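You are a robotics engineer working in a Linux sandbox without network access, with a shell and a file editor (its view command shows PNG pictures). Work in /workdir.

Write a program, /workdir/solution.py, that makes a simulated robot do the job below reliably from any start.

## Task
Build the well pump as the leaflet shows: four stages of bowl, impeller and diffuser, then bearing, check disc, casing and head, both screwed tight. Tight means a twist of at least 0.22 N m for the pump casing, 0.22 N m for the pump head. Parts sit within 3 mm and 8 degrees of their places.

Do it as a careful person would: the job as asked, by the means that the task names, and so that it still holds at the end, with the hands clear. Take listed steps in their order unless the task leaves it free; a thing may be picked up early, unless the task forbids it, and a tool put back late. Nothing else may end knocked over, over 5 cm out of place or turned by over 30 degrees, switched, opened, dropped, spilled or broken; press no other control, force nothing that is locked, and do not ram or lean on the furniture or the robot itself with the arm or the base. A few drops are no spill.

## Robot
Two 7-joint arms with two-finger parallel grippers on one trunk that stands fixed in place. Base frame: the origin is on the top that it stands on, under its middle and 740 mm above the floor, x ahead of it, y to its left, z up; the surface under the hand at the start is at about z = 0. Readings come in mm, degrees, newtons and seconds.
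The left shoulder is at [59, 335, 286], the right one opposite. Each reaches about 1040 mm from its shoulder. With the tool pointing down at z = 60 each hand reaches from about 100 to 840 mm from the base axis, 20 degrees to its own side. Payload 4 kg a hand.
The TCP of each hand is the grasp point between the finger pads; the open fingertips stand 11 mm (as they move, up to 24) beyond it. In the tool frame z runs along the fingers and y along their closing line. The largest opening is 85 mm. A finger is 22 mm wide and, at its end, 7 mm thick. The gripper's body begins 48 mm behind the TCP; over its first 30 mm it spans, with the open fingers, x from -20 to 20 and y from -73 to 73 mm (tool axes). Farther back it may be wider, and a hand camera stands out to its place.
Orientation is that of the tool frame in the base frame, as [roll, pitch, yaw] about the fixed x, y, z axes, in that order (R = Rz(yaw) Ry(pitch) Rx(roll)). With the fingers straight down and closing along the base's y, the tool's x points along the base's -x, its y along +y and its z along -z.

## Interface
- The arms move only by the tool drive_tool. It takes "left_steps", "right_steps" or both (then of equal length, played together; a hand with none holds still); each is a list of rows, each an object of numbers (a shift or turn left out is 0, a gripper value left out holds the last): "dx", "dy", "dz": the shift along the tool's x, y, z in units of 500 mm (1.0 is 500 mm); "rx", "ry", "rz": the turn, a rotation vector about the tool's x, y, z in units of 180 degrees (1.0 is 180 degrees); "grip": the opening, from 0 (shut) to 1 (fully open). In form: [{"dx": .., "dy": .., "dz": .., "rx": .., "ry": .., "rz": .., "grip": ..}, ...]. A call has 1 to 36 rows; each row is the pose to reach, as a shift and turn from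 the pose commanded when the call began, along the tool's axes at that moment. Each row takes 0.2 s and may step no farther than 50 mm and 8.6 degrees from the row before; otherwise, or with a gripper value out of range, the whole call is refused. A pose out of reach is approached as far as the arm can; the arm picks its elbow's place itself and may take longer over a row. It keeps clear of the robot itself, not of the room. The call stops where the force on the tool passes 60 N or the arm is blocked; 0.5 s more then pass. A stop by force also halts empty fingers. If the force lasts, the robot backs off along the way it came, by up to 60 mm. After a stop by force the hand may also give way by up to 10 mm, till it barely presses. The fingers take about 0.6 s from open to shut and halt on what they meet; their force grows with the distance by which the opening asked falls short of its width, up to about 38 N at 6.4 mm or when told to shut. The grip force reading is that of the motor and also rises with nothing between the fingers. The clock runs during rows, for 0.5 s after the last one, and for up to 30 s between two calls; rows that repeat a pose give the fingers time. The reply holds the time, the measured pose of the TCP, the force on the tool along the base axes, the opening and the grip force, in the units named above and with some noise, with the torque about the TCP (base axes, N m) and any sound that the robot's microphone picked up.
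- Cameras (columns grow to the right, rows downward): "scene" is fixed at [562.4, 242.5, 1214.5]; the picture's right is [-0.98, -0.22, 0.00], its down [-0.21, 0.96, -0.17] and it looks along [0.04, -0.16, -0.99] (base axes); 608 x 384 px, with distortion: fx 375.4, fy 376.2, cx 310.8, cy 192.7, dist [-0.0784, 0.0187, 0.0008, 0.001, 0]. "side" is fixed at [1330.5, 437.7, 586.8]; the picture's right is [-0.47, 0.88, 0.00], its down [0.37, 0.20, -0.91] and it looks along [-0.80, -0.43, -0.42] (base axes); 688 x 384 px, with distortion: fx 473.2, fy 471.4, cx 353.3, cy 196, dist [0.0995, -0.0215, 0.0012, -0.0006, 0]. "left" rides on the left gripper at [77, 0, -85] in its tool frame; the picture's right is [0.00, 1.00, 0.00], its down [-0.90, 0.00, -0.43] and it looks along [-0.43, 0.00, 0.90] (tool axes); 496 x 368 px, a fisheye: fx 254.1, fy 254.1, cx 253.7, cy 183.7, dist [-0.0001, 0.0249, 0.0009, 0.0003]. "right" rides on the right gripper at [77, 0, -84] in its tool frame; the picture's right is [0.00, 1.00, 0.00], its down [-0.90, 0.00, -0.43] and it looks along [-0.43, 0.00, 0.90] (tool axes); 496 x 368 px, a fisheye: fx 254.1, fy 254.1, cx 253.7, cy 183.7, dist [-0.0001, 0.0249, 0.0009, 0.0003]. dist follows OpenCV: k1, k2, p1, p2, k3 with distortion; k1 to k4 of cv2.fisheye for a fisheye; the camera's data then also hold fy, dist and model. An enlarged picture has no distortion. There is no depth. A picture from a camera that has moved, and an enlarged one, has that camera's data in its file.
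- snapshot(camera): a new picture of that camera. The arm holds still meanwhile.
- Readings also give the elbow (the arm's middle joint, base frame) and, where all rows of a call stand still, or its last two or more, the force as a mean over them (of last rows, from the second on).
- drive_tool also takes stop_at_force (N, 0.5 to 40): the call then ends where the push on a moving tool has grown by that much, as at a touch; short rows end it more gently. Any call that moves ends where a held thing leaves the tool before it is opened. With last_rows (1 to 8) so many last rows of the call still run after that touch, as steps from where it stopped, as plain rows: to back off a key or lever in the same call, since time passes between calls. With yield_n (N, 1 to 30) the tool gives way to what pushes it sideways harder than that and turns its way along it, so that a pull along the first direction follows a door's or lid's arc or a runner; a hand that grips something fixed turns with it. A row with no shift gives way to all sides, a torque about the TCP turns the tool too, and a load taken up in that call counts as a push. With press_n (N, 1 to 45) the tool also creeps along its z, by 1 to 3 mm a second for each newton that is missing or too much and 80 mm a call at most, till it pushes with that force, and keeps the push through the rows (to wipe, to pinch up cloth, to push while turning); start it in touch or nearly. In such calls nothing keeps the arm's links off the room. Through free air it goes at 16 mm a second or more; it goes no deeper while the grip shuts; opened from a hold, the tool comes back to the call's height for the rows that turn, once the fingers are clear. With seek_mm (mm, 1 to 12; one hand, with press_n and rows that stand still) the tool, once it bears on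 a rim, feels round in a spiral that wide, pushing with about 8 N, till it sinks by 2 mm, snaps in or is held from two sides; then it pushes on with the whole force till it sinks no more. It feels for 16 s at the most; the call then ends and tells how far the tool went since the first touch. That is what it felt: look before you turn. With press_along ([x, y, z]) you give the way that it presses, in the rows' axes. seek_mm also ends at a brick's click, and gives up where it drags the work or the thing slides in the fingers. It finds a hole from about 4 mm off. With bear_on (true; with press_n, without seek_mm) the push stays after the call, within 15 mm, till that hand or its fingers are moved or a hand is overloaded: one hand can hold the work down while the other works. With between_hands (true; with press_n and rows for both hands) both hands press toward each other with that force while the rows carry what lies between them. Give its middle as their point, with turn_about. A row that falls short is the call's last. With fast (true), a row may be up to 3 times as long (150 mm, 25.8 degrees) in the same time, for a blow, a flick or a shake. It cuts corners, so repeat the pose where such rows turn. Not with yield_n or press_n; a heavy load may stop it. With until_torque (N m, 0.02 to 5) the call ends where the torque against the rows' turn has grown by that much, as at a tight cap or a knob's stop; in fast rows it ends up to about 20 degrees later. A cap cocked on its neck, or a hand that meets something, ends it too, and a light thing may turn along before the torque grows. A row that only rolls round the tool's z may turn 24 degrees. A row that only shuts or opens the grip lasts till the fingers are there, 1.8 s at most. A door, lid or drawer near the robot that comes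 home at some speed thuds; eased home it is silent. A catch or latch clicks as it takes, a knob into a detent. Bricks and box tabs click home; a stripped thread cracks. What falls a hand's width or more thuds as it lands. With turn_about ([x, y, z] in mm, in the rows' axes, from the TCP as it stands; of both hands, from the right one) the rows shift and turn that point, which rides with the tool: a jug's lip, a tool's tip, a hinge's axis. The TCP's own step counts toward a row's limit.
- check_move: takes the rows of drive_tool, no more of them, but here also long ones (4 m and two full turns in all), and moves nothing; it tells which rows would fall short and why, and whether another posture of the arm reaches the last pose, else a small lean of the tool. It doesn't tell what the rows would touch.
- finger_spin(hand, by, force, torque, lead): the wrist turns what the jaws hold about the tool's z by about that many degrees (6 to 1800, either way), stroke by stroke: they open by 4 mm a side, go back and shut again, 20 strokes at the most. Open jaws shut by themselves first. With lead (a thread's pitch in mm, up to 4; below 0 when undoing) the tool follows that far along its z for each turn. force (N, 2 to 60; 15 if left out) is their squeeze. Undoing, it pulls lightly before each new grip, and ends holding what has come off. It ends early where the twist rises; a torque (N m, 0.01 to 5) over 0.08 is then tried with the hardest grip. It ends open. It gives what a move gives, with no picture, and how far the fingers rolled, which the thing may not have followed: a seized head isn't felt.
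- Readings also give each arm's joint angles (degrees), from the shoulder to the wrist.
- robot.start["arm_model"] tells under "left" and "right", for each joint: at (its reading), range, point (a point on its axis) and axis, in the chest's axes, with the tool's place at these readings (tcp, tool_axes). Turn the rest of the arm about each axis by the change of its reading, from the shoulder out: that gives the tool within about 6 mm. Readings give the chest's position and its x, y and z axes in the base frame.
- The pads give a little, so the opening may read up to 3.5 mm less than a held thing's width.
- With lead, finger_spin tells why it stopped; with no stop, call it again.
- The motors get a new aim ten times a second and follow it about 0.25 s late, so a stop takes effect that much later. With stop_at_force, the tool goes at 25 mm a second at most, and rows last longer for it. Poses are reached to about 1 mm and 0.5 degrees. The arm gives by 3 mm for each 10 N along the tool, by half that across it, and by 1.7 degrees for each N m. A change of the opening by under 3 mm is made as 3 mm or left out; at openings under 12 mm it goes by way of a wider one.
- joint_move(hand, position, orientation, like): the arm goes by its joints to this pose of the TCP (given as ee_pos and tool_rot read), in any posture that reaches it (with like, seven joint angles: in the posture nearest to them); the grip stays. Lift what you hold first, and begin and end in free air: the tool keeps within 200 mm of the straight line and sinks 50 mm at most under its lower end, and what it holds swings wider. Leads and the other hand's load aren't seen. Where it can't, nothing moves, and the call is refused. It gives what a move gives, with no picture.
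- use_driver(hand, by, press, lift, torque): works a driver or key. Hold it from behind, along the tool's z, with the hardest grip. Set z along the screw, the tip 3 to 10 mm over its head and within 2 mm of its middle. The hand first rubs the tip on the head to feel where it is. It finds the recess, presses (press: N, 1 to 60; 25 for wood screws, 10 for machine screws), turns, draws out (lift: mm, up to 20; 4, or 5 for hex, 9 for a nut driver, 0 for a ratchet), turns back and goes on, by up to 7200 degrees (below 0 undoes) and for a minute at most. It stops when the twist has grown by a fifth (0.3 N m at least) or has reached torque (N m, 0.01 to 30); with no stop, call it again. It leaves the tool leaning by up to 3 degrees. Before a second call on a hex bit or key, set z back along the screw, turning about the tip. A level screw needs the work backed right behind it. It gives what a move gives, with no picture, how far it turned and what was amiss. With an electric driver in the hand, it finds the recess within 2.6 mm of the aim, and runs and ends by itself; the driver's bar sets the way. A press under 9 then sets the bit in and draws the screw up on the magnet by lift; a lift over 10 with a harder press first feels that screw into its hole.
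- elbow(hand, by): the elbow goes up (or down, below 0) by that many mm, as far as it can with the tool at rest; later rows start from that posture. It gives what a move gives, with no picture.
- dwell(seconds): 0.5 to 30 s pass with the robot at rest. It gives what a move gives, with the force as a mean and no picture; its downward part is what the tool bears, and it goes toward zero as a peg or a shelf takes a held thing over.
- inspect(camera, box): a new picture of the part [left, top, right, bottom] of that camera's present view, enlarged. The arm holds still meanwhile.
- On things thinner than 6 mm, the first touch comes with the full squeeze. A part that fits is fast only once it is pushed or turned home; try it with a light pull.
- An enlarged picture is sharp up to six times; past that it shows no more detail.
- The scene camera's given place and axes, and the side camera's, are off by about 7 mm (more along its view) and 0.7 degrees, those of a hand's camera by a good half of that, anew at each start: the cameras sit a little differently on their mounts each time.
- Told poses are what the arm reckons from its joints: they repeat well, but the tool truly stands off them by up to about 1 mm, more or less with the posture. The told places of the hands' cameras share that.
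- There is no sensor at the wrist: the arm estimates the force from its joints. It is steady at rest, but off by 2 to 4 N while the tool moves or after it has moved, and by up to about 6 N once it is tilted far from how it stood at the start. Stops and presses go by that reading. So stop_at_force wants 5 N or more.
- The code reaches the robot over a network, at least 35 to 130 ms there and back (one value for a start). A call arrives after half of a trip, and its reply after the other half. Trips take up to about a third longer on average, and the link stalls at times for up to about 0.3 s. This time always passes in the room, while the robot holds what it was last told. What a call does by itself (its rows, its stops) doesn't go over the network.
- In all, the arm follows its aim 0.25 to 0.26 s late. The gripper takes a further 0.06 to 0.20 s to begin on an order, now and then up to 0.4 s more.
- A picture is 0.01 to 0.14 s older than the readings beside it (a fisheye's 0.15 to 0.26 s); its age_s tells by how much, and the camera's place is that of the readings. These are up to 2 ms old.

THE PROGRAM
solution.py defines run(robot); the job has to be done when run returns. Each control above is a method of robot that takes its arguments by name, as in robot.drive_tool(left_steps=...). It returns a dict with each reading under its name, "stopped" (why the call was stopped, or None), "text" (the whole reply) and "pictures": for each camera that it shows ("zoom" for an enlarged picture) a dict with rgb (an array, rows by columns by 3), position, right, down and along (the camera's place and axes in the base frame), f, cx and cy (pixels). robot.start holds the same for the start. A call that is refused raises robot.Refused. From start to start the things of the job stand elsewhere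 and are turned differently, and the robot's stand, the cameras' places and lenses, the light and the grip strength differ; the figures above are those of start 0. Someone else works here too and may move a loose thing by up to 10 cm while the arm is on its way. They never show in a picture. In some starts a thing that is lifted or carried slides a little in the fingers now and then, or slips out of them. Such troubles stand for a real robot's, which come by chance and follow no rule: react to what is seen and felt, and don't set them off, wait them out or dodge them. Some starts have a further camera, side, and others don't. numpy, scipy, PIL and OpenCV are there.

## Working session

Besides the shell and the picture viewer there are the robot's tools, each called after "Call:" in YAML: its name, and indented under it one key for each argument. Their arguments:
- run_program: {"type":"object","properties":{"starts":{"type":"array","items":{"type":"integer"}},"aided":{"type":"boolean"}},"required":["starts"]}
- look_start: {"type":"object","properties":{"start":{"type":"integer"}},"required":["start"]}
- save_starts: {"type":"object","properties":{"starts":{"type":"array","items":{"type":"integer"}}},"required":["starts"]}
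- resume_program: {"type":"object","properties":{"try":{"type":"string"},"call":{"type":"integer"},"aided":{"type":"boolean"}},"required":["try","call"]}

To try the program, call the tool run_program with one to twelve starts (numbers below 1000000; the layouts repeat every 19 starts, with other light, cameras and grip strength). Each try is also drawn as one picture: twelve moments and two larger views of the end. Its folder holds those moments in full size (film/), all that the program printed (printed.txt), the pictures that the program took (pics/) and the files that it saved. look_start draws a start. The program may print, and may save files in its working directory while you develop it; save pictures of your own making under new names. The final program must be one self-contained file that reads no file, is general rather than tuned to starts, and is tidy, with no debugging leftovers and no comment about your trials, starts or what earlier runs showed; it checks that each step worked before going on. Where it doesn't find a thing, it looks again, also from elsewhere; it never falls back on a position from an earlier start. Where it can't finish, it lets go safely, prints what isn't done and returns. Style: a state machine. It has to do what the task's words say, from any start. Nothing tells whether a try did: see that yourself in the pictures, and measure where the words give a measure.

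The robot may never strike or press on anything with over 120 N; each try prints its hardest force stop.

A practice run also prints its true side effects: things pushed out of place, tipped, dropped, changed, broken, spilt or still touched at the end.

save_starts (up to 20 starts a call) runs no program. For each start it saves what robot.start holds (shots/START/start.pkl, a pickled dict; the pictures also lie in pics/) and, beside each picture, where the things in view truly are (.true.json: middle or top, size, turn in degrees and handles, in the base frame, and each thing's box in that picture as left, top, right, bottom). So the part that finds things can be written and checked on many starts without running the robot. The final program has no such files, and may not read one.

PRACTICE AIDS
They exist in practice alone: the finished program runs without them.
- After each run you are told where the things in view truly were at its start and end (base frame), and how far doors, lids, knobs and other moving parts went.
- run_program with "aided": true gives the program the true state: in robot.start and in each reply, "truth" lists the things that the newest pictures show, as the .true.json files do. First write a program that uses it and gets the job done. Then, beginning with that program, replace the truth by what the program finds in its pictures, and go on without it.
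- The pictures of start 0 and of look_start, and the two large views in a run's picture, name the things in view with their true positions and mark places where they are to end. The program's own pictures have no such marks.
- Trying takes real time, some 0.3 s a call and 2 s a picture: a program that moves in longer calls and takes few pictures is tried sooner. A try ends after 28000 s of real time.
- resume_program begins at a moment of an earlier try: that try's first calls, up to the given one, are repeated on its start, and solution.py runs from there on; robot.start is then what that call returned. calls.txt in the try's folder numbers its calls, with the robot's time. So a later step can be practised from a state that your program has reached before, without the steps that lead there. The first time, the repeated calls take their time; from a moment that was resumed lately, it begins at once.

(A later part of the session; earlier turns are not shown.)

Call:
run_program:
  starts: [1,16,9,12]
  aided: true

```text
start 1: the program ran to its end; ended at 1151 s after 605 calls; force stops 0; side effects: none; picture: runs/027_start1/film.png
truly, at the start (base frame, mm): pump bowl middle [494.0, -169.0, 7.0], turned 105.0 degrees; pump impeller middle [218.0, -268.0, 12.0], turned -58.0 degrees; pump diffuser middle [426.0, 202.0, 7.0], turned 154.0 degrees; pump bowl middle [201.0, -56.0, 7.0], turned 81.0 degrees; pump impeller middle [349.0, -437.0, 12.0], turned 98.0 degrees; pump diffuser middle [469.0, 347.0, 7.0], turned -149.0 degrees; pump bowl middle [399.0, -151.0, 7.0], turned 66.0 degrees; pump impeller middle [258.0, -131.0, 12.0], turned -1.0 degrees; pump diffuser middle [350.0, 71.0, 7.0], turned 83.0 degrees; pump bowl middle [203.0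, 369.0, 7.0], turned -89.0 degrees; pump impeller middle [234.0, -359.0, 12.0], turned 49.0 degrees; pump diffuser middle [297.0, 230.0, 7.0], turned 76.0 degrees; top bearing middle [228.0, -439.0, 9.0], turned -93.0 degrees; check disc middle [461.0, -43.0, 13.0], turned -116.0 degrees; pump casing middle [496.0, -292.0, 28.0], turned -1.0 degrees; pump head middle [418.0, -423.0, 20.0], turned -178.0 degrees
truly, at the end (base frame, mm): pump bowl middle [345.0, -65.0, 70.0], turned 99.0 degrees; pump impeller middle [345.0, -65.0, 153.0], turned -90.0 degrees; pump diffuser middle [345.0, -65.0, 106.0], turned 162.0 degrees; pump bowl middle [345.0, -65.0, 95.0], turned 126.0 degrees; pump impeller middle [345.0, -65.0, 103.0], turned 149.0 degrees; pump diffuser middle [345.0, -65.0, 81.0], turned -160.0 degrees; pump bowl middle [344.0, -65.0, 120.0], turned 62.0 degrees; pump impeller middle [345.0, -65.0, 78.0], turned -30.0 degrees; pump diffuser middle [345.0, -65.0, 131.0], turned 47.0 degrees; pump bowl middle [345.0, -65.0, 144.0], turned 12.0 degrees; pump impeller middle [345.0, -65.0, 128.0], turned -90.0 degrees; pump diffuser middle [345.0, -65.0, 156.0], turned 79.0 degrees; top bearing middle [345.0, -65.0, 171.0], turned 83.0 degrees; check disc middle [344.0, -65.0, 187.0], turned -149.0 degrees; pump casing middle [345.0, -65.0, 123.0], turned -52.0 degrees; pump head middle [345.0, -65.0, 203.0], turned -41.0 degrees
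Setback in the step to put on the impeller (push_home): it sticks 93 mm over its seat
Setback in the step to put on the casing (grasp): stopped in row 7 (right hand): the held thing left the tool; the commanded pose is now the measured one
Setback in the step to put on the casing (put_down): stopped in row 23 (right hand): the held thing left the tool; the commanded pose is now the measured one
Setback in the step to put on the casing (choose): there is no room to take it
Setback in the step to put on the casing (choose): there is no room to take it
The pump is built and screwed tight.

start 16: the program ran to its end; ended at 423 s after 295 calls; force stops 0; side effects: none; picture: runs/027_start16/film.png
truly, at the start (base frame, mm): pump bowl middle [460.0, 141.0, 7.0], turned 165.0 degrees; pump impeller middle [470.0, -189.0, 12.0], turned 34.0 degrees; pump diffuser middle [716.0, 39.0, 7.0], turned 155.0 degrees; pump bowl middle [945.0, -33.0, 7.0], turned 103.0 degrees; pump impeller middle [259.0, 140.0, 12.0], turned 118.0 degrees; pump diffuser middle [811.0, 159.0, 7.0], turned 90.0 degrees; pump bowl middle [860.0, -160.0, 7.0], turned 30.0 degrees; pump impeller middle [595.0, 48.0, 12.0], turned 141.0 degrees; pump diffuser middle [720.0, -141.0, 7.0], turned 144.0 degrees; pump bowl middle [615.0, -51.0, 7.0], turned -61.0 degrees; pump impeller middle [510.0, -107.0, 12.0], turned 166.0 degrees; pump diffuser middle [611.0, 179.0, 7.0], turned -131.0 degrees; top bearing middle [360.0, 236.0, 9.0], turned 83.0 degrees; check disc middle [405.0, -296.0, 13.0], turned 99.0 degrees; pump casing middle [281.0, -96.0, 28.0], turned 7.0 degrees; pump head middle [84.0, 192.0, 20.0], turned 13.0 degrees
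truly, at the end (base frame, mm): pump bowl middle [485.0, 4.0, 70.0], turned 118.0 degrees; pump impeller middle [470.0, -189.0, 12.0], turned 34.0 degrees; pump diffuser middle [716.0, 39.0, 7.0], turned 155.0 degrees; pump bowl middle [945.0, -33.0, 7.0], turned 103.0 degrees; pump impeller middle [259.0, 140.0, 12.0], turned 118.0 degrees; pump diffuser middle [811.0, 159.0, 7.0], turned 90.0 degrees; pump bowl middle [860.0, -160.0, 7.0], turned 30.0 degrees; pump impeller middle [521.0, 201.0, 12.0], turned 156.0 degrees; pump diffuser middle [720.0, -141.0, 7.0], turned 144.0 degrees; pump bowl middle [615.0, -51.0, 7.0], turned -61.0 degrees; pump impeller middle [510.0, -107.0, 12.0], turned 166.0 degrees; pump diffuser middle [611.0, 179.0, 7.0], turned -131.0 degrees; top bearing middle [360.0, 236.0, 9.0], turned 83.0 degrees; check disc middle [405.0, -296.0, 13.0], turned 99.0 degrees; pump casing middle [281.0, -96.0, 28.0], turned 7.0 degrees; pump head middle [84.0, 192.0, 20.0], turned 13.0 degrees
Setback in the step to put on the bowl (grasp): the fingers shut to 0 mm
Setback in the step to put on the impeller (push_home): it sticks 97 mm over its seat
Setback in the step to put on the impeller (push_home): it sticks 104 mm over its seat
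Setback in the step to put on the impeller (push_home): it sticks 98 mm over its seat
Setback in the step to put on the impeller (push_home): it sticks 97 mm over its seat
Setback in the step to put on the impeller (push_home): it sticks 101 mm over its seat
Setback in the step to put on the impeller (push_home): it sticks 103 mm over its seat
Setback in the step to put on the impeller (push_home): it sticks 95 mm over its seat
Setback in the step to put on the impeller (push_home): it sticks 99 mm over its seat
Not done: put on the impeller; put on the diffuser; put on the bowl; put on the impeller; put on the diffuser; put on the bowl; put on the impeller; put on the diffuser; put on the bowl; put on the impeller; put on the diffuser; put on the bearing; put on the check disc; put on the casing; screw down the casing; put on the head; screw down the head.

start 9: the program ran to its end; ended at 927 s after 475 calls; force stops 0; side effects: none; picture: runs/027_start9/film.png
truly, at the start (base frame, mm): pump bowl middle [193.0, 320.0, 7.0], turned 72.0 degrees; pump impeller middle [240.0, -61.0, 12.0], turned -99.0 degrees; pump diffuser middle [247.0, 108.0, 7.0], turned -148.0 degrees; pump bowl middle [151.0, 111.0, 7.0], turned -3.0 degrees; pump impeller middle [231.0, 25.0, 12.0], turned 1.0 degrees; pump diffuser middle [368.0, 280.0, 7.0], turned -21.0 degrees; pump bowl middle [414.0, 174.0, 7.0], turned 20.0 degrees; pump impeller middle [561.0, -12.0, 12.0], turned 19.0 degrees; pump diffuser middle [435.0, -29.0, 7.0], turned 164.0 degrees; pump bowl middle [480.0, 78.0, 7.0], turned 33.0 degrees; pump impeller middle [306.0, -101.0, 12.0], turned 166.0 degrees; pump diffuser middle [459.0, 277.0, 7.0], turned 169.0 degrees; top bearing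 middle [512.0, -387.0, 9.0], turned 43.0 degrees; check disc middle [209.0, -344.0, 13.0], turned -89.0 degrees; pump casing middle [643.0, -165.0, 28.0], turned 44.0 degrees; pump head middle [431.0, -123.0, 20.0], turned -158.0 degrees
truly, at the end (base frame, mm): pump bowl middle [345.0, 35.0, 144.0], turned 123.0 degrees; pump impeller middle [345.0, 35.0, 153.0], turned -150.0 degrees; pump diffuser middle [345.0, 36.0, 131.0], turned -162.0 degrees; pump bowl middle [345.0, 35.0, 120.0], turned -43.0 degrees; pump impeller middle [345.0, 35.0, 128.0], turned -30.0 degrees; pump diffuser middle [345.0, 35.0, 156.0], turned -82.0 degrees; pump bowl middle [346.0, 35.0, 95.0], turned -21.0 degrees; pump impeller middle [345.0, 35.0, 103.0], turned -30.0 degrees; pump diffuser middle [345.0, 35.0, 106.0], turned -164.0 degrees; pump bowl middle [345.0, 35.0, 70.0], turned 57.0 degrees; pump impeller middle [345.0, 35.0, 78.0], turned -90.0 degrees; pump diffuser middle [345.0, 35.0, 81.0], turned 125.0 degrees; top bearing middle [345.0, 35.0, 171.0], turned 102.0 degrees; check disc middle [344.0, 35.0, 187.0], turned 118.0 degrees; pump casing middle [345.0, 35.0, 123.0], turned -67.0 degrees; pump head middle [345.0, 35.0, 203.0], turned -90.0 degrees
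Setback in the step to put on the casing (choose): there is no room to take it
The pump is built and screwed tight.

start 12: the program ran to its end; ended at 69 s after 25 calls; force stops 0; side effects: none; picture: runs/027_start12/film.png
truly, at the start (base frame, mm): pump bowl middle [265.0, 385.0, 7.0], turned 154.0 degrees; pump impeller middle [293.0, -142.0, 12.0], turned 177.0 degrees; pump diffuser middle [512.0, 274.0, 7.0], turned 30.0 degrees; pump bowl middle [462.0, 382.0, 7.0], turned 157.0 degrees; pump impeller middle [284.0, -52.0, 12.0], turned -28.0 degrees; pump diffuser middle [226.0, 241.0, 7.0], turned -19.0 degrees; pump bowl middle [469.0, 162.0, 7.0], turned -152.0 degrees; pump impeller middle [333.0, -314.0, 12.0], turned 141.0 degrees; pump diffuser middle [540.0, 18.0, 7.0], turned 49.0 degrees; pump bowl middle [318.0, 200.0, 7.0], turned 33.0 degrees; pump impeller middle [236.0, 58.0, 12.0], turned -116.0 degrees; pump diffuser middle [416.0, 279.0, 7.0], turned -113.0 degrees; top bearing middle [155.0, -275.0, 9.0], turned -158.0 degrees; check disc middle [507.0, -72.0, 13.0], turned 89.0 degrees; pump casing middle [452.0, 37.0, 28.0], turned 77.0 degrees; pump head middle [434.0, -166.0, 20.0], turned 56.0 degrees
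truly, at the end (base frame, mm): pump bowl middle [265.0, 385.0, 7.0], turned 154.0 degrees; pump impeller middle [293.0, -142.0, 12.0], turned 177.0 degrees; pump diffuser middle [512.0, 274.0, 7.0], turned 30.0 degrees; pump bowl middle [462.0, 382.0, 7.0], turned 157.0 degrees; pump impeller middle [284.0, -52.0, 12.0], turned -28.0 degrees; pump diffuser middle [226.0, 241.0, 7.0], turned -19.0 degrees; pump bowl middle [469.0, 162.0, 7.0], turned -152.0 degrees; pump impeller middle [333.0, -314.0, 12.0], turned 141.0 degrees; pump diffuser middle [540.0, 18.0, 7.0], turned 49.0 degrees; pump bowl middle [318.0, 200.0, 7.0], turned 33.0 degrees; pump impeller middle [236.0, 58.0, 12.0], turned -116.0 degrees; pump diffuser middle [416.0, 279.0, 7.0], turned -113.0 degrees; top bearing middle [155.0, -275.0, 9.0], turned -158.0 degrees; check disc middle [507.0, -72.0, 13.0], turned 89.0 degrees; pump casing middle [452.0, 37.0, 28.0], turned 77.0 degrees; pump head middle [434.0, -166.0, 20.0], turned 56.0 degrees
Setback in the step to put on the bowl (calibrate): the base was not seen from enough sides
Setback in the step to put on the bowl (calibrate): the base was not seen from enough sides
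Setback in the step to put on the bowl (calibrate): the base was not seen from enough sides
Setback in the step to put on the bowl (calibrate): the base was not seen from enough sides
Setback in the step to put on the bowl (calibrate): the base was not seen from enough sides
Setback in the step to put on the bowl (calibrate): the base was not seen from enough sides
Setback in the step to put on the bowl (calibrate): the base was not seen from enough sides
Setback in the step to put on the bowl (calibrate): the base was not seen from enough sides
Not done: put on the bowl; put on the impeller; put on the diffuser; put on the bowl; put on the impeller; put on the diffuser; put on the bowl; put on the impeller; put on the diffuser; put on the bowl; put on the impeller; put on the diffuser; put on the bearing; put on the check disc; put on the casing; screw down the casing; put on the head; screw down the head.
```

```bash
cd /workdir && ./lg 027_start12 200 | head -30; echo; ./lg 027_start16 190 | sed -n 1,110p
```

```text
[0 0s] find_pump 0 bowl l [307.4 216.7 436.8] az -180 lean 0 gap 85.1
[3 16s] calibrate 0 bowl l [294.5 329. 357.9] az -0 lean 25 gap 85.1
[10 31s] share 0.99 views 3
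[15 42s] !! Trouble('the base was not seen from enough sides') [331.6 42.7 247. ] 85.1 [-10.6 6.6 -75.9 129. 56. 33. -81.8]
[15 42s] recover 0 bowl l [331.6 42.7 247. ] az -26 lean 35 gap 85.1
[16 45s] calibrate 0 bowl l [331.6 42.7 247.1] az -26 lean 35 gap 85.1
[16 45s] !! Trouble('the base was not seen from enough sides') [331.6 42.7 247.1] 85.1 [-10.7 6.6 -75.9 129. 55.9 33. -81.8]
[16 45s] recover 0 bowl l [331.6 42.7 247.1] az -26 lean 35 gap 85.1
[17 47s] calibrate 0 bowl l [331.6 42.7 247.1] az -26 lean 35 gap 85.1
[17 47s] !! Trouble('the base was not seen from enough sides') [331.6 42.7 247.1] 85.1 [-10.7 6.6 -75.9 129. 55.9 33. -81.8]
[17 47s] recover 0 bowl l [331.6 42.7 247.1] az -26 lean 35 gap 85.1
[18 50s] calibrate 0 bowl l [331.6 42.7 247.1] az -26 lean 35 gap 85.1
[18 50s] !! Trouble('the base was not seen from enough sides') [331.6 42.7 247.1] 85.1 [-10.7 6.6 -75.9 129. 55.9 33. -81.8]
[18 50s] recover 0 bowl l [331.6 42.7 247.1] az -26 lean 35 gap 85.1
[19 53s] calibrate 0 bowl l [331.6 42.7 247.1] az -26 lean 35 gap 85.1
[19 53s] !! Trouble('the base was not seen from enough sides') [331.6 42.7 247.1] 85.1 [-10.7 6.6 -75.9 129. 55.9 33. -81.8]
[19 53s] recover 0 bowl l [331.6 42.7 247.1] az -26 lean 35 gap 85.1
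[20 55s] calibrate 0 bowl l [331.6 42.7 247.1] az -26 lean 35 gap 85.1
[20 55s] !! Trouble('the base was not seen from enough sides') [331.6 42.7 247.1] 85.1 [-10.7 6.6 -75.9 129. 55.9 33. -81.8]
[20 55s] recover 0 bowl l [331.6 42.7 247.1] az -26 lean 35 gap 85.1
[21 58s] calibrate 0 bowl l [331.6 42.7 247.1] az -26 lean 35 gap 85.1
[21 58s] !! Trouble('the base was not seen from enough sides') [331.6 42.7 247.1] 85.1 [-10.7 6.6 -75.9 129. 55.9 33. -81.8]
[21 58s] recover 0 bowl l [331.6 42.7 247.1] az -26 lean 35 gap 85.1
[22 60s] calibrate 0 bowl l [331.6 42.7 247.1] az -26 lean 35 gap 85.1
[22 60s] !! Trouble('the base was not seen from enough sides') [331.6 42.7 247.1] 85.1 [-10.7 6.6 -75.9 129. 55.9 33. -81.8]
[22 60s] give_up 0 bowl l [331.6 42.7 247.1] az -26 lean 35 gap 85.1
[25 69s] end [25, 7] real 37s cpu 2

[0 0s] find_pump 0 bowl l [335.5 170. 443. ] az -180 lean 0 gap 85.3
[3 16s] calibrate 0 bowl l [294.7 328.8 359.2] az -0 lean 25 gap 85.3
[10 28s] share 0.95 views 3
[19 46s] share 0.99 views 3
[19 46s] cal ([-2.42, 3.81, -1.68, 0.1, 0.15, -0.04], [485.05, 5.92, 0.0], np.float64(-0.17)) ([0.99, 3.24, 0.8, 0.21, -0.2, 0.06], [485.8, 4.14, 0.0], np.float64(0.01)) Leaflet(foot=array([
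[19 46s] survey 0 bowl l [486.1 18.5 247.1] az -87 lean 35 gap 85.3
[30 53s] parts [('diff', 712, 43), ('bowl', 862, -154), ('bowl', 946, -26), ('diff', 804, 165), ('impe', 506, -113), ('impe', 468, -192), ('chec', 405, -295), ('diff', 709, -146), ('impe', 5
[30 53s] choose 0 bowl l [294. 329.2 358.8] az -0 lean 25 gap 85.3
[30 53s] pick left [461.4 139.7 0. ] bowl az 5 lean 30 up 30 cpu 0.7
[30 53s] approach 0 bowl l [294. 329.2 358.8] az -0 lean 25 gap 85.3
[35 62s] posture bowl [461.1 143.5 0. ] -> [460. 141.2 0. ] yaw 0 tilt 0 score 0.99 [([460.0, 141.0, 7.0], 165.0, 0)]
[35 62s] grasp 0 bowl l [457.4 139.5 119.7] az 5 lean 30 gap 85.3
[38 69s] !! Trouble('the fingers shut to 0 mm') [455.8 140.1 25.8] 0.0 [ 34.5 40.9 -7. 131.7 120.3 28.9 -162. ]
[38 69s] recover 0 bowl l [455.8 140.1 25.8] az 5 lean 30 gap 0.0
[40 73s] survey 0 bowl l [455.7 139.5 25.8] az 5 lean 30 gap 27.6
[51 79s] parts [('bowl', 460, 141), ('impe', 257, 136), ('bear', 352, 234), ('head', 85, 183), ('diff', 712, 43), ('bowl', 946, -26), ('bowl', 862, -154), ('diff', 804, 165), ('diff', 604, 1
[51 79s] choose 0 bowl l [294.1 328.5 358.5] az 0 lean 25 gap 28.0
[51 79s] pick left [508. 161.8 0. ] bowl az 9 lean 30 up 30 cpu 0.3
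[51 79s] approach 0 bowl l [294.1 328.5 358.5] az 0 lean 25 gap 28.0
[57 89s] posture bowl [514.1 163.6 0. ] -> [513.6 162.9 0. ] yaw 0 tilt 0 score 0.98 [([514.0, 162.0, 7.0], 165.0, 0)]
[57 89s] grasp 0 bowl l [504.2 161.6 120.5] az 9 lean 30 gap 85.3
[64 101s] carry 0 bowl l [508.4 162.1 254.5] az 9 lean 30 gap 50.0
[66 104s] fit gauge bowl [484.5 6.6 227.8] d [-0.3 0.8 -0.6] t [0. 0. 0.] share 0.91 [([485.0, 5.0, 235.0], 119.0, 0)]
[66 104s] insert 0 bowl l [481. 8.2 253.9] az -37 lean 30 gap 50.0
[71 112s] feel -112.7 12 False F [-0.7 1.7 -1.5] part [-0.2 0.3 68.9]
[72 116s] feel -15.9 10 True F [0.6 0.7 0. ] part [-0.2 -0.2 62.7]
[72 116s] check 0 bowl l [481.3 7.6 88.7] az -37 lean 30 gap 50.0
[74 116s] fit measure bowl [484.6 5.8 62.9] d [-0.3 -0.4 0.3] t [-0. 0. -0.] share 0.84 [([485.0, 4.0, 70.0], 118.0, 0)]
[75 118s] choose 1 impeller l [481.4 7.9 279. ] az -37 lean 30 gap 62.0
[75 118s] pick left [592.6 54.3 0. ] impeller az -27 lean 30 up 30 cpu 0.0
[75 118s] approach 1 impeller l [481.4 7.9 279. ] az -37 lean 30 gap 62.0
[81 123s] posture impeller [595.9 49.7 0. ] -> [595. 49.5 0. ] yaw 0 tilt 0 score 0.98 [([595.0, 48.0, 12.0], 141.0, 0)]
[81 123s] grasp 1 impeller l [587.4 57.5 119.9] az -27 lean 30 gap 84.8
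[88 133s] carry 1 impeller l [589.6 53. 264.6] az -27 lean 30 gap 15.5
[90 135s] fit gauge impeller [485.3 7.4 228.1] d [-0.2 0.7 -0.7] t [-0. 0. 0.] share 0.86 [([485.0, 6.0, 241.0], 109.0, 0)]
[92 137s] fit gauge impeller [484.5 7. 229.1] d [-0. -0.3 0.1] t [-0. 0. -0.] share 0.89 [([485.0, 6.0, 242.0], 119.0, 0)]
[92 137s] insert 1 impeller l [480.6 11. 265.5] az -50 lean 30 gap 15.5
[97 142s] feel -9.5 12 False F [ 0.5 -0.1 -2.3] part [ -0.2 -0.1 171.4]
[97 142s] push_home 1 impeller l [481. 9.8 207.8] az -50 lean 30 gap 15.5
[98 144s] feel -9.0 32 False F [-3.5 5.8 10.8] part [ 0.1 -0.5 167.8]
[99 147s] feel -98.8 34.2 True F [ 1.2 0.9 -2. ] part [ 2.2 -2.6 163.4]
[101 150s] feel -94.3 40 True F [-0.1 1.7 -1.7] part [ 2.2 -2.5 163.1]
[103 153s] feel -94.1 40 True F [-1.1 1.1 -0.9] part [ 2.1 -2.4 162.8]
[105 156s] feel -93.9 40 True F [-1.2 3.7 -2.1] part [ 1.9 -2.5 162.5]
[106 157s] !! Trouble('it sticks 97 mm over its seat') [483. 7.6 199. ] 15.5 [ 6.7 25. -34. 110.5 17.1 19.8 0.9]
[106 157s] recover 1 impeller l [483. 7.6 199. ] az -50 lean 30 gap 15.5
[108 161s] feel 32.4 40 False F [ 0.2 1.5 -1.4] part [ 2.4 -2.7 198.3]
[109 162s] carry 1 impeller l [483. 7.9 264.4] az -50 lean 30 gap 15.5
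[111 163s] fit gauge impeller [486.6 4. 227.6] d [ 3.3 0.2 -0.2] t [-0. -0. 0.] share 0.51 [([483.0, 7.0, 243.0], 120.0, 7)]
[113 166s] fit gauge impeller [485.1 6.7 228. ] d [0.6 0.6 0.8] t [-0. -0. 0.] share 0.54 [([480.0, 7.0, 243.0], 157.0, 7)]
[113 166s] insert 1 impeller l [475.6 7.7 263.8] az -13 lean 30 gap 15.5
[116 170s] feel -9.9 12 False F [0.2 1.5 1. ] part [ -0.6 -0.1 172.2]
[116 170s] push_home 1 impeller l [475. 5.3 208. ] az -4 lean 30 gap 15.5
[117 172s] feel -9.0 32 False F [-4.3 3.9 13.9] part [ 0.7 -0.9 172. ]
[118 173s] feel -103.0 31.1 True F [ 1.4 1.4 -0.4] part [ 2. -0.1 171.3]
[120 176s] feel -105.3 40 True F [-0.1 2.5 -0.3] part [ 2.3 -0.5 171.3]
[122 180s] feel -104.9 40 True F [-0.2 1.1 -0.3] part [ 6.5 0.6 168.1]
[124 183s] feel -101.5 40 True F [ 0.6 0.8 -0.5] part [ 7. 0.3 168.2]
[125 184s] !! Trouble('it sticks 104 mm over its seat') [482.6 6.1 206.1] 15.5 [ 59.3 23.4 13.1 106.7 31.8 31.3 -69.5]
[125 184s] recover 1 impeller l [482.6 6.1 206.1] az -4 lean 30 gap 15.5
[127 188s] feel 24.6 40 False F [-1. 2.6 -2.8] part [ 7.3 -0.2 195.8]
[128 189s] carry 1 impeller l [482.1 5.9 264.2] az -4 lean 30 gap 15.5
[130 190s] fit gauge impeller [482.1 6.3 231.1] d [-5.9 -0.4 3.3] t [ 0. 0. -0.] share 0.68 [([483.0, 5.0, 243.0], 166.0, 5)]
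[132 193s] fit gauge impeller [487.1 7.2 227.5] d [-0.7 -0.3 0.2] t [ 0. -0. -0.] share 0.65 [([488.0, 6.0, 240.0], 122.0, 5)]
[132 193s] insert 1 impeller l [484.1 9.1 259.7] az -49 lean 30 gap 15.5
[137 198s] feel -10.6 12 False F [ 1.1 0.5 -0.4] part [ -0.1 -0.7 170.9]
[137 198s] push_home 1 impeller l [482.7 7.2 203.2] az -49 lean 30 gap 15.5
[138 200s] feel -9.0 32 False F [-4.5 7. 16.6] part [ -0.1 -0.6 170.8]
[139 202s] feel -101.8 28.4 True F [-0.1 5.2 -0.8] part [ -0.1 0. 165.3]
[141 205s] feel -96.4 40 True F [-1.3 3.3 0.3] part [ -0.3 0. 164.9]
[143 208s] feel -95.9 40 True F [-0.7 3. -1.4] part [ -0.1 -0.1 164.3]
[145 211s] feel -95.4 40 True F [-2.8 4.8 -4.2] part [ -0.2 -0.1 163.5]
[146 212s] !! Trouble('it sticks 98 mm over its seat') [482.3 7.5 195.8] 15.5 [ 10.3 24.3 -30.1 111.1 17. 18.8 -0.4]
[146 212s] recover 1 impeller l [482.3 7.5 195.8] az -49 lean 30 gap 15.5
[148 216s] feel 31.5 40 False F [ 0.1 1.8 -0.6] part [ 0.6 -1.2 198.4]
[149 217s] put_down 1 impeller l [482.6 6.5 260.5] az -49 lean 30 gap 15.5
[151 224s] feel -50.0 10 False F [ 1.6 3.3 -0.9] part [ 34.9 199.9 11.6]
[152 227s] feel -18.0 7 True F [ 0. 0.8 -1.6] part [ 35.1 200.2 1.9]
[154 230s] choose 1 impeller l [514.9 204.5 260.6] az -15 lean 30 gap 27.6
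[154 230s] pick left [519.8 202.9 0. ] impeller az -15 lean 30 up 30 cpu 0.0
[154 230s] approach 1 impeller l [514.9 204.5 260.6] az -15 lean 30 gap 27.6
[160 235s] posture impeller [522.6 205.4 0. ] -> [520.8 205.8 0. ] yaw 0 tilt 0 score 0.98 [([521.0, 205.0, 12.0], 153.0, 0)]
[160 235s] grasp 1 impeller l [514.2 204.3 119.4] az -15 lean 30 gap 85.3
[167 245s] carry 1 impeller l [515.3 206.1 264.5] az -15 lean 30 gap 15.5
[169 247s] fit gauge impeller [485.5 5.4 227.3] d [-0.3 0.4 -0.6] t [-0. 0. 0.] share 0.86 [([486.0, 4.0, 240.0], 109.0, 0)]
[171 249s] fit gauge impeller [485.7 4.8 228.7] d [0.1 0. 0.5] t [0. 0. 0.] share 0.84 [([486.0, 4.0, 241.0], 120.0, 0)]
[171 249s] insert 1 impeller l [481.5 8.7 264.7] az -49 lean 30 gap 15.5
[176 254s] feel -10.4 12 False F [-0.1 3. 1.9] part [ 0.4 0.3 171.7]
[176 254s] push_home 1 impeller l [481.5 10.1 207.7] az -49 lean 30 gap 15.5
[177 256s] feel -9.0 32 False F [-4.5 3.5 11.1] part [ 0.4 -0.7 168. ]
[178 258s] feel -99.0 33.9 True F [ 1.2 -0.3 -1.3] part [ 2.1 -3.2 163.8]
[180 261s] feel -94.9 40 True F [ 0.3 0.4 -0.7] part [ 2. -3.1 163.7]
[182 264s] feel -94.7 40 True F [-1.4 2. -1.2] part [ 1.9 -3. 163.5]
[184 267s] feel -94.5 40 True F [-1.7 2.3 -2.1] part [ 1.7 -2.9 163.4]
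[185 268s] !! Trouble('it sticks 97 mm over its seat') [482.9 7.2 199.4] 15.5 [ 8.6 24.4 -31.4 110.7 14.1 19.2 3. ]
[185 268s] recover 1 impeller l [482.9 7.2 199.4] az -49 lean 30 gap 15.5
[187 273s] feel 31.6 40 False F [ 1.1 1.7 -1.6] part [ 4.2 -2.7 198.5]
[188 274s] carry 1 impeller l [484.2 7.5 264.7] az -49 lean 30 gap 15.5
[190 275s] fit gauge impeller [488.6 3.3 230.3] d [3.4 0.8 2.5] t [-0. 0. 0.] share 0.50 [([485.0, 6.0, 243.0], 120.0, 8)]
[192 277s] fit gauge impeller [485.5 5.6 228.2] d [-0. 0.3 0.5] t [-0. -0. -0.] share 0.65 [([481.0, 8.0, 241.0], 126.0, 8)]
[192 277s] insert 1 impeller l [478. 10.7 261.2] az -44 lean 30 gap 15.5
[195 281s] feel -10.0 12 False F [1.4 0.7 3.4] part [ 0.6 -0.5 174.8]
[195 281s] push_home 1 impeller l [478.9 11.9 207.7] az -54 lean 30 gap 15.5
[196 283s] feel -9.0 32 False F [-3.1 7.9 19.9] part [ 1.8 -1.6 174.5]
[197 284s] feel -105.5 25.1 True F [0.2 2.1 0.4] part [ 1.8 -2. 174.4]
[199 288s] feel -107.4 40 True F [ 0.1 1.2 -2.5] part [ 4.4 -4.8 167.7]
[201 291s] feel -98.7 40 True F [-0.4 4.2 -3.7] part [ 4.5 -4.8 167.5]
[203 294s] feel -98.5 40 True F [-2.5 4.5 -3.5] part [ 4.4 -4.8 167.4]
[204 295s] !! Trouble('it sticks 101 mm over its seat') [482.1 7.8 200.1] 15.5 [ 5.3 24.8 -34.3 111.6 13. 17.6 9.1]
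[204 295s] recover 1 impeller l [482.1 7.8 200.1] az -54 lean 30 gap 15.5
```

```bash
cd /workdir && for s in 1 9; do ./lg 027_start$s 150 | awk '/ insert .* impeller/{p=1} /choose/{p=0} p' ; echo; done | cut -c1-130; grep -n "def insert" -A48 dev_v1/p8_job.py
```

```text
[68 113s] insert 1 impeller l [345.9 -59.2 263.7] az -95 lean 30 gap 16.0
[73 119s] feel -9.4 12 False F [-0.5 -2.1 0.3] part [ -0.6 0.9 171.7]
[73 119s] push_home 1 impeller l [345.3 -58.4 207.9] az -95 lean 30 gap 16.0
[74 121s] feel -9.0 32 False F [-2.2 4.6 13.5] part [ 0.4 -0.4 168.3]
[75 122s] feel -99.3 31.5 True F [-1.5 -1.4 0.8] part [ -0.1 -1.8 162.1]
[77 126s] feel -93.2 40 True F [-0.8 1.5 -1.9] part [ 0.1 -2. 161.3]
[79 128s] feel -92.4 40 True F [-0.9 3. -1.3] part [ 0.1 -1.5 160.4]
[81 131s] feel -91.4 40 True F [-0.9 2.6 -0.9] part [ 0.1 -1.6 159.1]
[82 132s] !! Trouble('it sticks 93 mm over its seat') [346. -61.1 195.4] 16.0 [ -3. 35.7 -61.7 110.2 18.9 30.4 32.7]
[82 132s] recover 1 impeller l [346. -61.1 195.4] az -95 lean 30 gap 16.0
[84 137s] feel 35.9 40 False F [-0.3 -1.1 -1.2] part [ -1.1 -5.1 198.9]
[85 138s] carry 1 impeller l [345.7 -64.4 265. ] az -95 lean 30 gap 16.0
[87 140s] fit gauge impeller [344. -66. 231.6] d [-1.4 -0.3 3. ] t [0. 0. 0.] share 0.69 [([344.0, -65.0, 243.0], -29.0, 3)]
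[89 141s] fit gauge impeller [344.6 -66.8 228.9] d [0. 0.3 0.1] t [ 0. -0. -0.] share 0.67 [([345.0, -66.0, 241.0], -29.0, 3)]
[89 141s] insert 1 impeller l [345.6 -61.7 262. ] az -95 lean 30 gap 16.0
[94 147s] feel -10.5 12 False F [-0.2 -1.2 2.4] part [ -0.3 -0.3 171.2]
[94 147s] push_home 1 impeller l [345.6 -61. 204.3] az -95 lean 30 gap 16.0
[95 149s] feel -9.0 32 False F [-0.8 5.9 14.6] part [ 0.1 -0.6 167.9]
[96 154s] feel -98.9 30.4 False F [-2.4 6.3 25.5] part [ 0.2 -0.4 73.7]
[97 158s] feel -21.7 10.5 True F [0.2 0.1 2.9] part [ 0. -0.5 66.1]
[97 158s] check 1 impeller l [345.9 -61.1 99.2] az -95 lean 30 gap 16.0
[99 159s] fit measure impeller [345. -66.2 65.9] d [ 0.5 0.2 -0.3] t [ 0. 0. -0.] share 0.83 [([345.0, -65.0, 78.0], -30.0, 0)]
[153 246s] insert 4 impeller r [347.3 -69.3 264. ] az 108 lean 30 gap 16.0
[156 250s] feel -9.9 12 False F [-1.1 1. 0.4] part [ 0.2 -0.1 170.8]
[156 250s] push_home 4 impeller r [347.1 -69.9 210.1] az 108 lean 30 gap 16.0
[157 252s] feel -9.0 32 False F [-0.6 -2.1 4.9] part [ 0.6 -0.4 163.5]
[158 256s] feel -69.5 40 False F [-1.9 -5.2 11.3] part [ 0.1 -0.1 95.4]
[159 260s] feel -18.4 24.7 False F [-4.7 -7.4 33.1] part [ 0.3 0.3 85. ]
[159 260s] check 4 impeller r [347.2 -69.6 124.3] az 108 lean 30 gap 16.0
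[161 262s] fit measure impeller [344.9 -64.8 91.1] d [ 0.3 -0.1 6.1] t [-0. 0. -0.] share 0.87 [([345.0, -65.0, 103.0], 149.0, 0)]
[228 387s] insert 7 impeller r [345.4 -63.1 264. ] az 46 lean 15 gap 16.0
[233 393s] feel -10.4 12 False F [0. 0.3 0.7] part [ 0.5 0.2 170.4]
[233 393s] push_home 7 impeller r [346.9 -63.5 207.5] az 47 lean 15 gap 16.0
[234 394s] feel -9.0 32 False F [-2.6 -1.1 10.6] part [ 0.7 0.3 165.6]
[235 398s] feel -46.6 34.4 False F [-2.9 -4. 21.2] part [ 1.4 1.2 123.1]
[236 402s] feel -21.1 14.8 True F [0. 0.6 2.3] part [ 1.4 1. 111.5]
[236 402s] check 7 impeller r [347.8 -62.8 148.6] az 47 lean 15 gap 16.0
[238 403s] fit measure impeller [344.2 -66.2 111.4] d [-1.3 -0.2 0.2] t [-0. 0. -0.] share 0.70 [([345.0, -65.0, 103.0], 149.0, 0)
[306 516s] insert 10 impeller r [347.5 -69.3 265. ] az 122 lean 30 gap 16.0
[311 522s] feel -9.8 12 False F [ 0.5 0.6 -0.3] part [ -0.4 0.4 170.9]
[311 522s] push_home 10 impeller r [347.3 -68. 206.9] az 122 lean 30 gap 16.0
[312 524s] feel -9.0 32 False F [-0.6 -3.5 12.9] part [ 0. 0.4 166.4]
[313 526s] feel -22.4 32.1 False F [-0.5 -4.8 17.9] part [ 0.2 0.3 145.6]
[314 530s] feel -18.6 18.1 True F [ 1.7 -1.5 1.6] part [ -0.1 0.8 137.9]
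[314 530s] check 10 impeller r [347.6 -67.7 173.9] az 122 lean 30 gap 16.0
[316 531s] fit measure impeller [345.2 -64.4 140.7] d [ 0.4 -0.6 2.9] t [-0. 0. 0.] share 0.93 [([345.0, -65.0, 153.0], -90.0, 0)]

[70 120s] insert 1 impeller l [339.9 30.7 264.5] az 44 lean 30 gap 16.1
[75 126s] feel -9.9 12 False F [0.3 0.5 2.5] part [ 0.3 0.4 171. ]
[75 126s] push_home 1 impeller l [340.7 31.1 207. ] az 44 lean 30 gap 16.1
[76 128s] feel -9.0 32 False F [-4.1 1.1 14.7] part [ -0.2 -0.1 167.7]
[77 133s] feel -98.7 30.3 False F [-2.9 1.9 25.3] part [ 0.3 0.1 73.1]
[78 137s] feel -21.1 10.7 True F [ 0.6 -1. 2.5] part [ 0.2 -0.1 63.3]
[78 137s] check 1 impeller l [340.6 30.5 99.3] az 44 lean 30 gap 16.1
[80 138s] fit measure impeller [345.9 35.5 66. ] d [-0.1 -0.6 2.8] t [ 0. 0. -0.] share 0.78 [([345.0, 35.0, 78.0], -90.0, 0)]
[144 230s] insert 4 impeller l [345.1 41.5 264. ] az -82 lean 30 gap 16.1
[146 234s] feel -9.8 12 False F [ 1.1 0.8 -0.2] part [ 0.3 -0.3 171.2]
[146 234s] push_home 4 impeller l [344.6 41. 207.1] az -82 lean 30 gap 16.1
[147 236s] feel -9.0 32 False F [-2. 5.1 11.3] part [ -0.1 -0.5 166. ]
[148 240s] feel -72.0 33.7 False F [-3.6 6.3 15.7] part [ 0.1 -0.7 95.8]
[149 244s] feel -18.8 20.3 True F [-1. 1.4 0.2] part [ 0.1 -0.9 88.2]
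[149 244s] check 4 impeller l [344.2 40.6 124. ] az -82 lean 30 gap 16.1
[151 245s] fit measure impeller [345.4 35.8 90.6] d [ 0.2 -0.2 2.4] t [0. 0. 0.] share 0.77 [([345.0, 35.0, 103.0], -30.0, 0)]
[215 339s] insert 7 impeller r [343.7 29.1 264.5] az 79 lean 30 gap 15.6
[220 345s] feel -10.1 12 False F [1.9 0.8 4.4] part [ -0.1 0.4 170.5]
[220 345s] push_home 7 impeller r [344.1 29.3 207.2] az 79 lean 30 gap 15.6
[221 347s] feel -9.0 32 False F [-2.3 -2.6 13.5] part [ 0.1 0.5 166. ]
[222 350s] feel -47.0 31.5 False F [-3.6 -3.8 19. ] part [ 0.1 0.7 121.7]
[223 354s] feel -19.7 17.0 True F [0.8 1.1 3. ] part [ 0.1 1. 112.9]
[223 354s] check 7 impeller r [344. 29.8 149.6] az 79 lean 30 gap 15.6
[225 355s] fit measure impeller [346.1 35.4 115.6] d [0.2 0. 2.7] t [ 0. 0. -0.] share 0.83 [([345.0, 35.0, 128.0], -30.0, 0)]
[294 461s] insert 10 impeller r [341.9 21.8 261.8] az 82 lean 46 gap 15.6
[299 467s] feel -9.7 12 False F [2.4 2.8 5.2] part [ 0.3 0.6 171.6]
[299 467s] push_home 10 impeller r [343.3 22.6 205.8] az 82 lean 46 gap 15.6
[300 469s] feel -9.0 32 False F [ 0.5 -2.4 14.2] part [ 0.6 0.7 165.3]
[301 471s] feel -21.3 30.8 False F [-0.6 -5.1 19.3] part [ 0.7 0.8 145.2]
[302 474s] feel -18.2 16.7 True F [0.5 1.5 4.4] part [ 0.6 0.9 138.7]
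[302 474s] check 10 impeller r [343.4 22.6 172.8] az 82 lean 46 gap 15.6
[304 475s] fit measure impeller [346.4 35.5 140.3] d [ 0.3 -0.2 1.7] t [-0. -0. 0.] share 0.89 [([345.0, 35.0, 128.0], -30.0, 0)]

239:    def insert(self):
240-        arm, hold, seat = self.arm, self.hold, self.seat
241-        az = arm.pose.az
242-        if self.kind is IMPELLER:
243-            az += wrap(arm.shaft_yaw - hold.twist - az, 60)
244-        entry = max(SHAFT_TOP, self.room.built) + 5
245-        for nudge in (0 * X, 0.8 * X, -0.8 * X, 0.8 * Y, -0.8 * Y):
246-            arm.move(hold.upright(arm.pump + nudge, entry, az))
247-            arm.settle()
248-            if self.kind is IMPELLER:
249-                if self.lower(SHAFT_TOP - 12, 25, 1.5) and self.height > SHAFT_TOP - 5:
250-                    continue
251-                self.lower(seat + 3, 40, 5.0)
252-                self.lower(seat - 12, 12, 1.0)
253-            elif not self.lower(seat + 6, 12, 5.0):
254-                self.lower(seat - 10, 10, 1.0)
255-            if self.height < seat + 2.5:
256-                return self.check
257-            entry = min(entry, self.height + 5)
258-        raise Trouble(f"it sticks {self.height - seat:.0f} mm over its seat")
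259-
260-    def measure(self, low, high):
261-        """The height of the part on the pump, looked for between these heights; None if it is not seen."""
262-        arm, kind = self.arm, self.kind
263-        p = at_height(arm.pump, (low + high) / 2)
264-        view = arm.look(p + kind.circles[0][1] * UP, kind.radius + 12)
265-        shifts = grid(0.7, 2 * X, 2 * Y, (high - low) / 2 * UP)
266-        p, _, share = fit_round(view, kind, p, turn(arm.pose.az * UP), shifts, (2, 2, 20, 0.05, 0.05), arm.gap)
267-        return p[2] if share > 0.3 else None
268-
269-    def check(self):
270-        """Lets go and sees whether the part rests on its seat."""
271-        arm = self.arm
272-        arm.grip(self.hold.opening)
273-        height = self.measure(self.height - 4, self.height + 4)
274-        if self.kind is CASING and height is not None and height < self.seat - THREAD / 2:
275-            arm.grip(0)
276-            self.upside_down = True
277-            arm.feel((self.room.built + 8 - self.height) * UP, 20, 5.0)
278-            arm.move(self.hold.aloft(arm.pose))
279-            return self.put_down
280-        arm.move(self.hold.aloft(arm.pose).shifted(25 * UP))
281-        self.hold = None
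282-        self.room.built = max(self.room.built, self.seat + self.kind.height)
283-        return self.tighten if self.kind in (CASING, HEAD) else self.advance
284-
285-    def tighten(self):
286-        """Screws the part down from above until the twist rises."""
287-        arm, rolled = self.arm, 0.0
```

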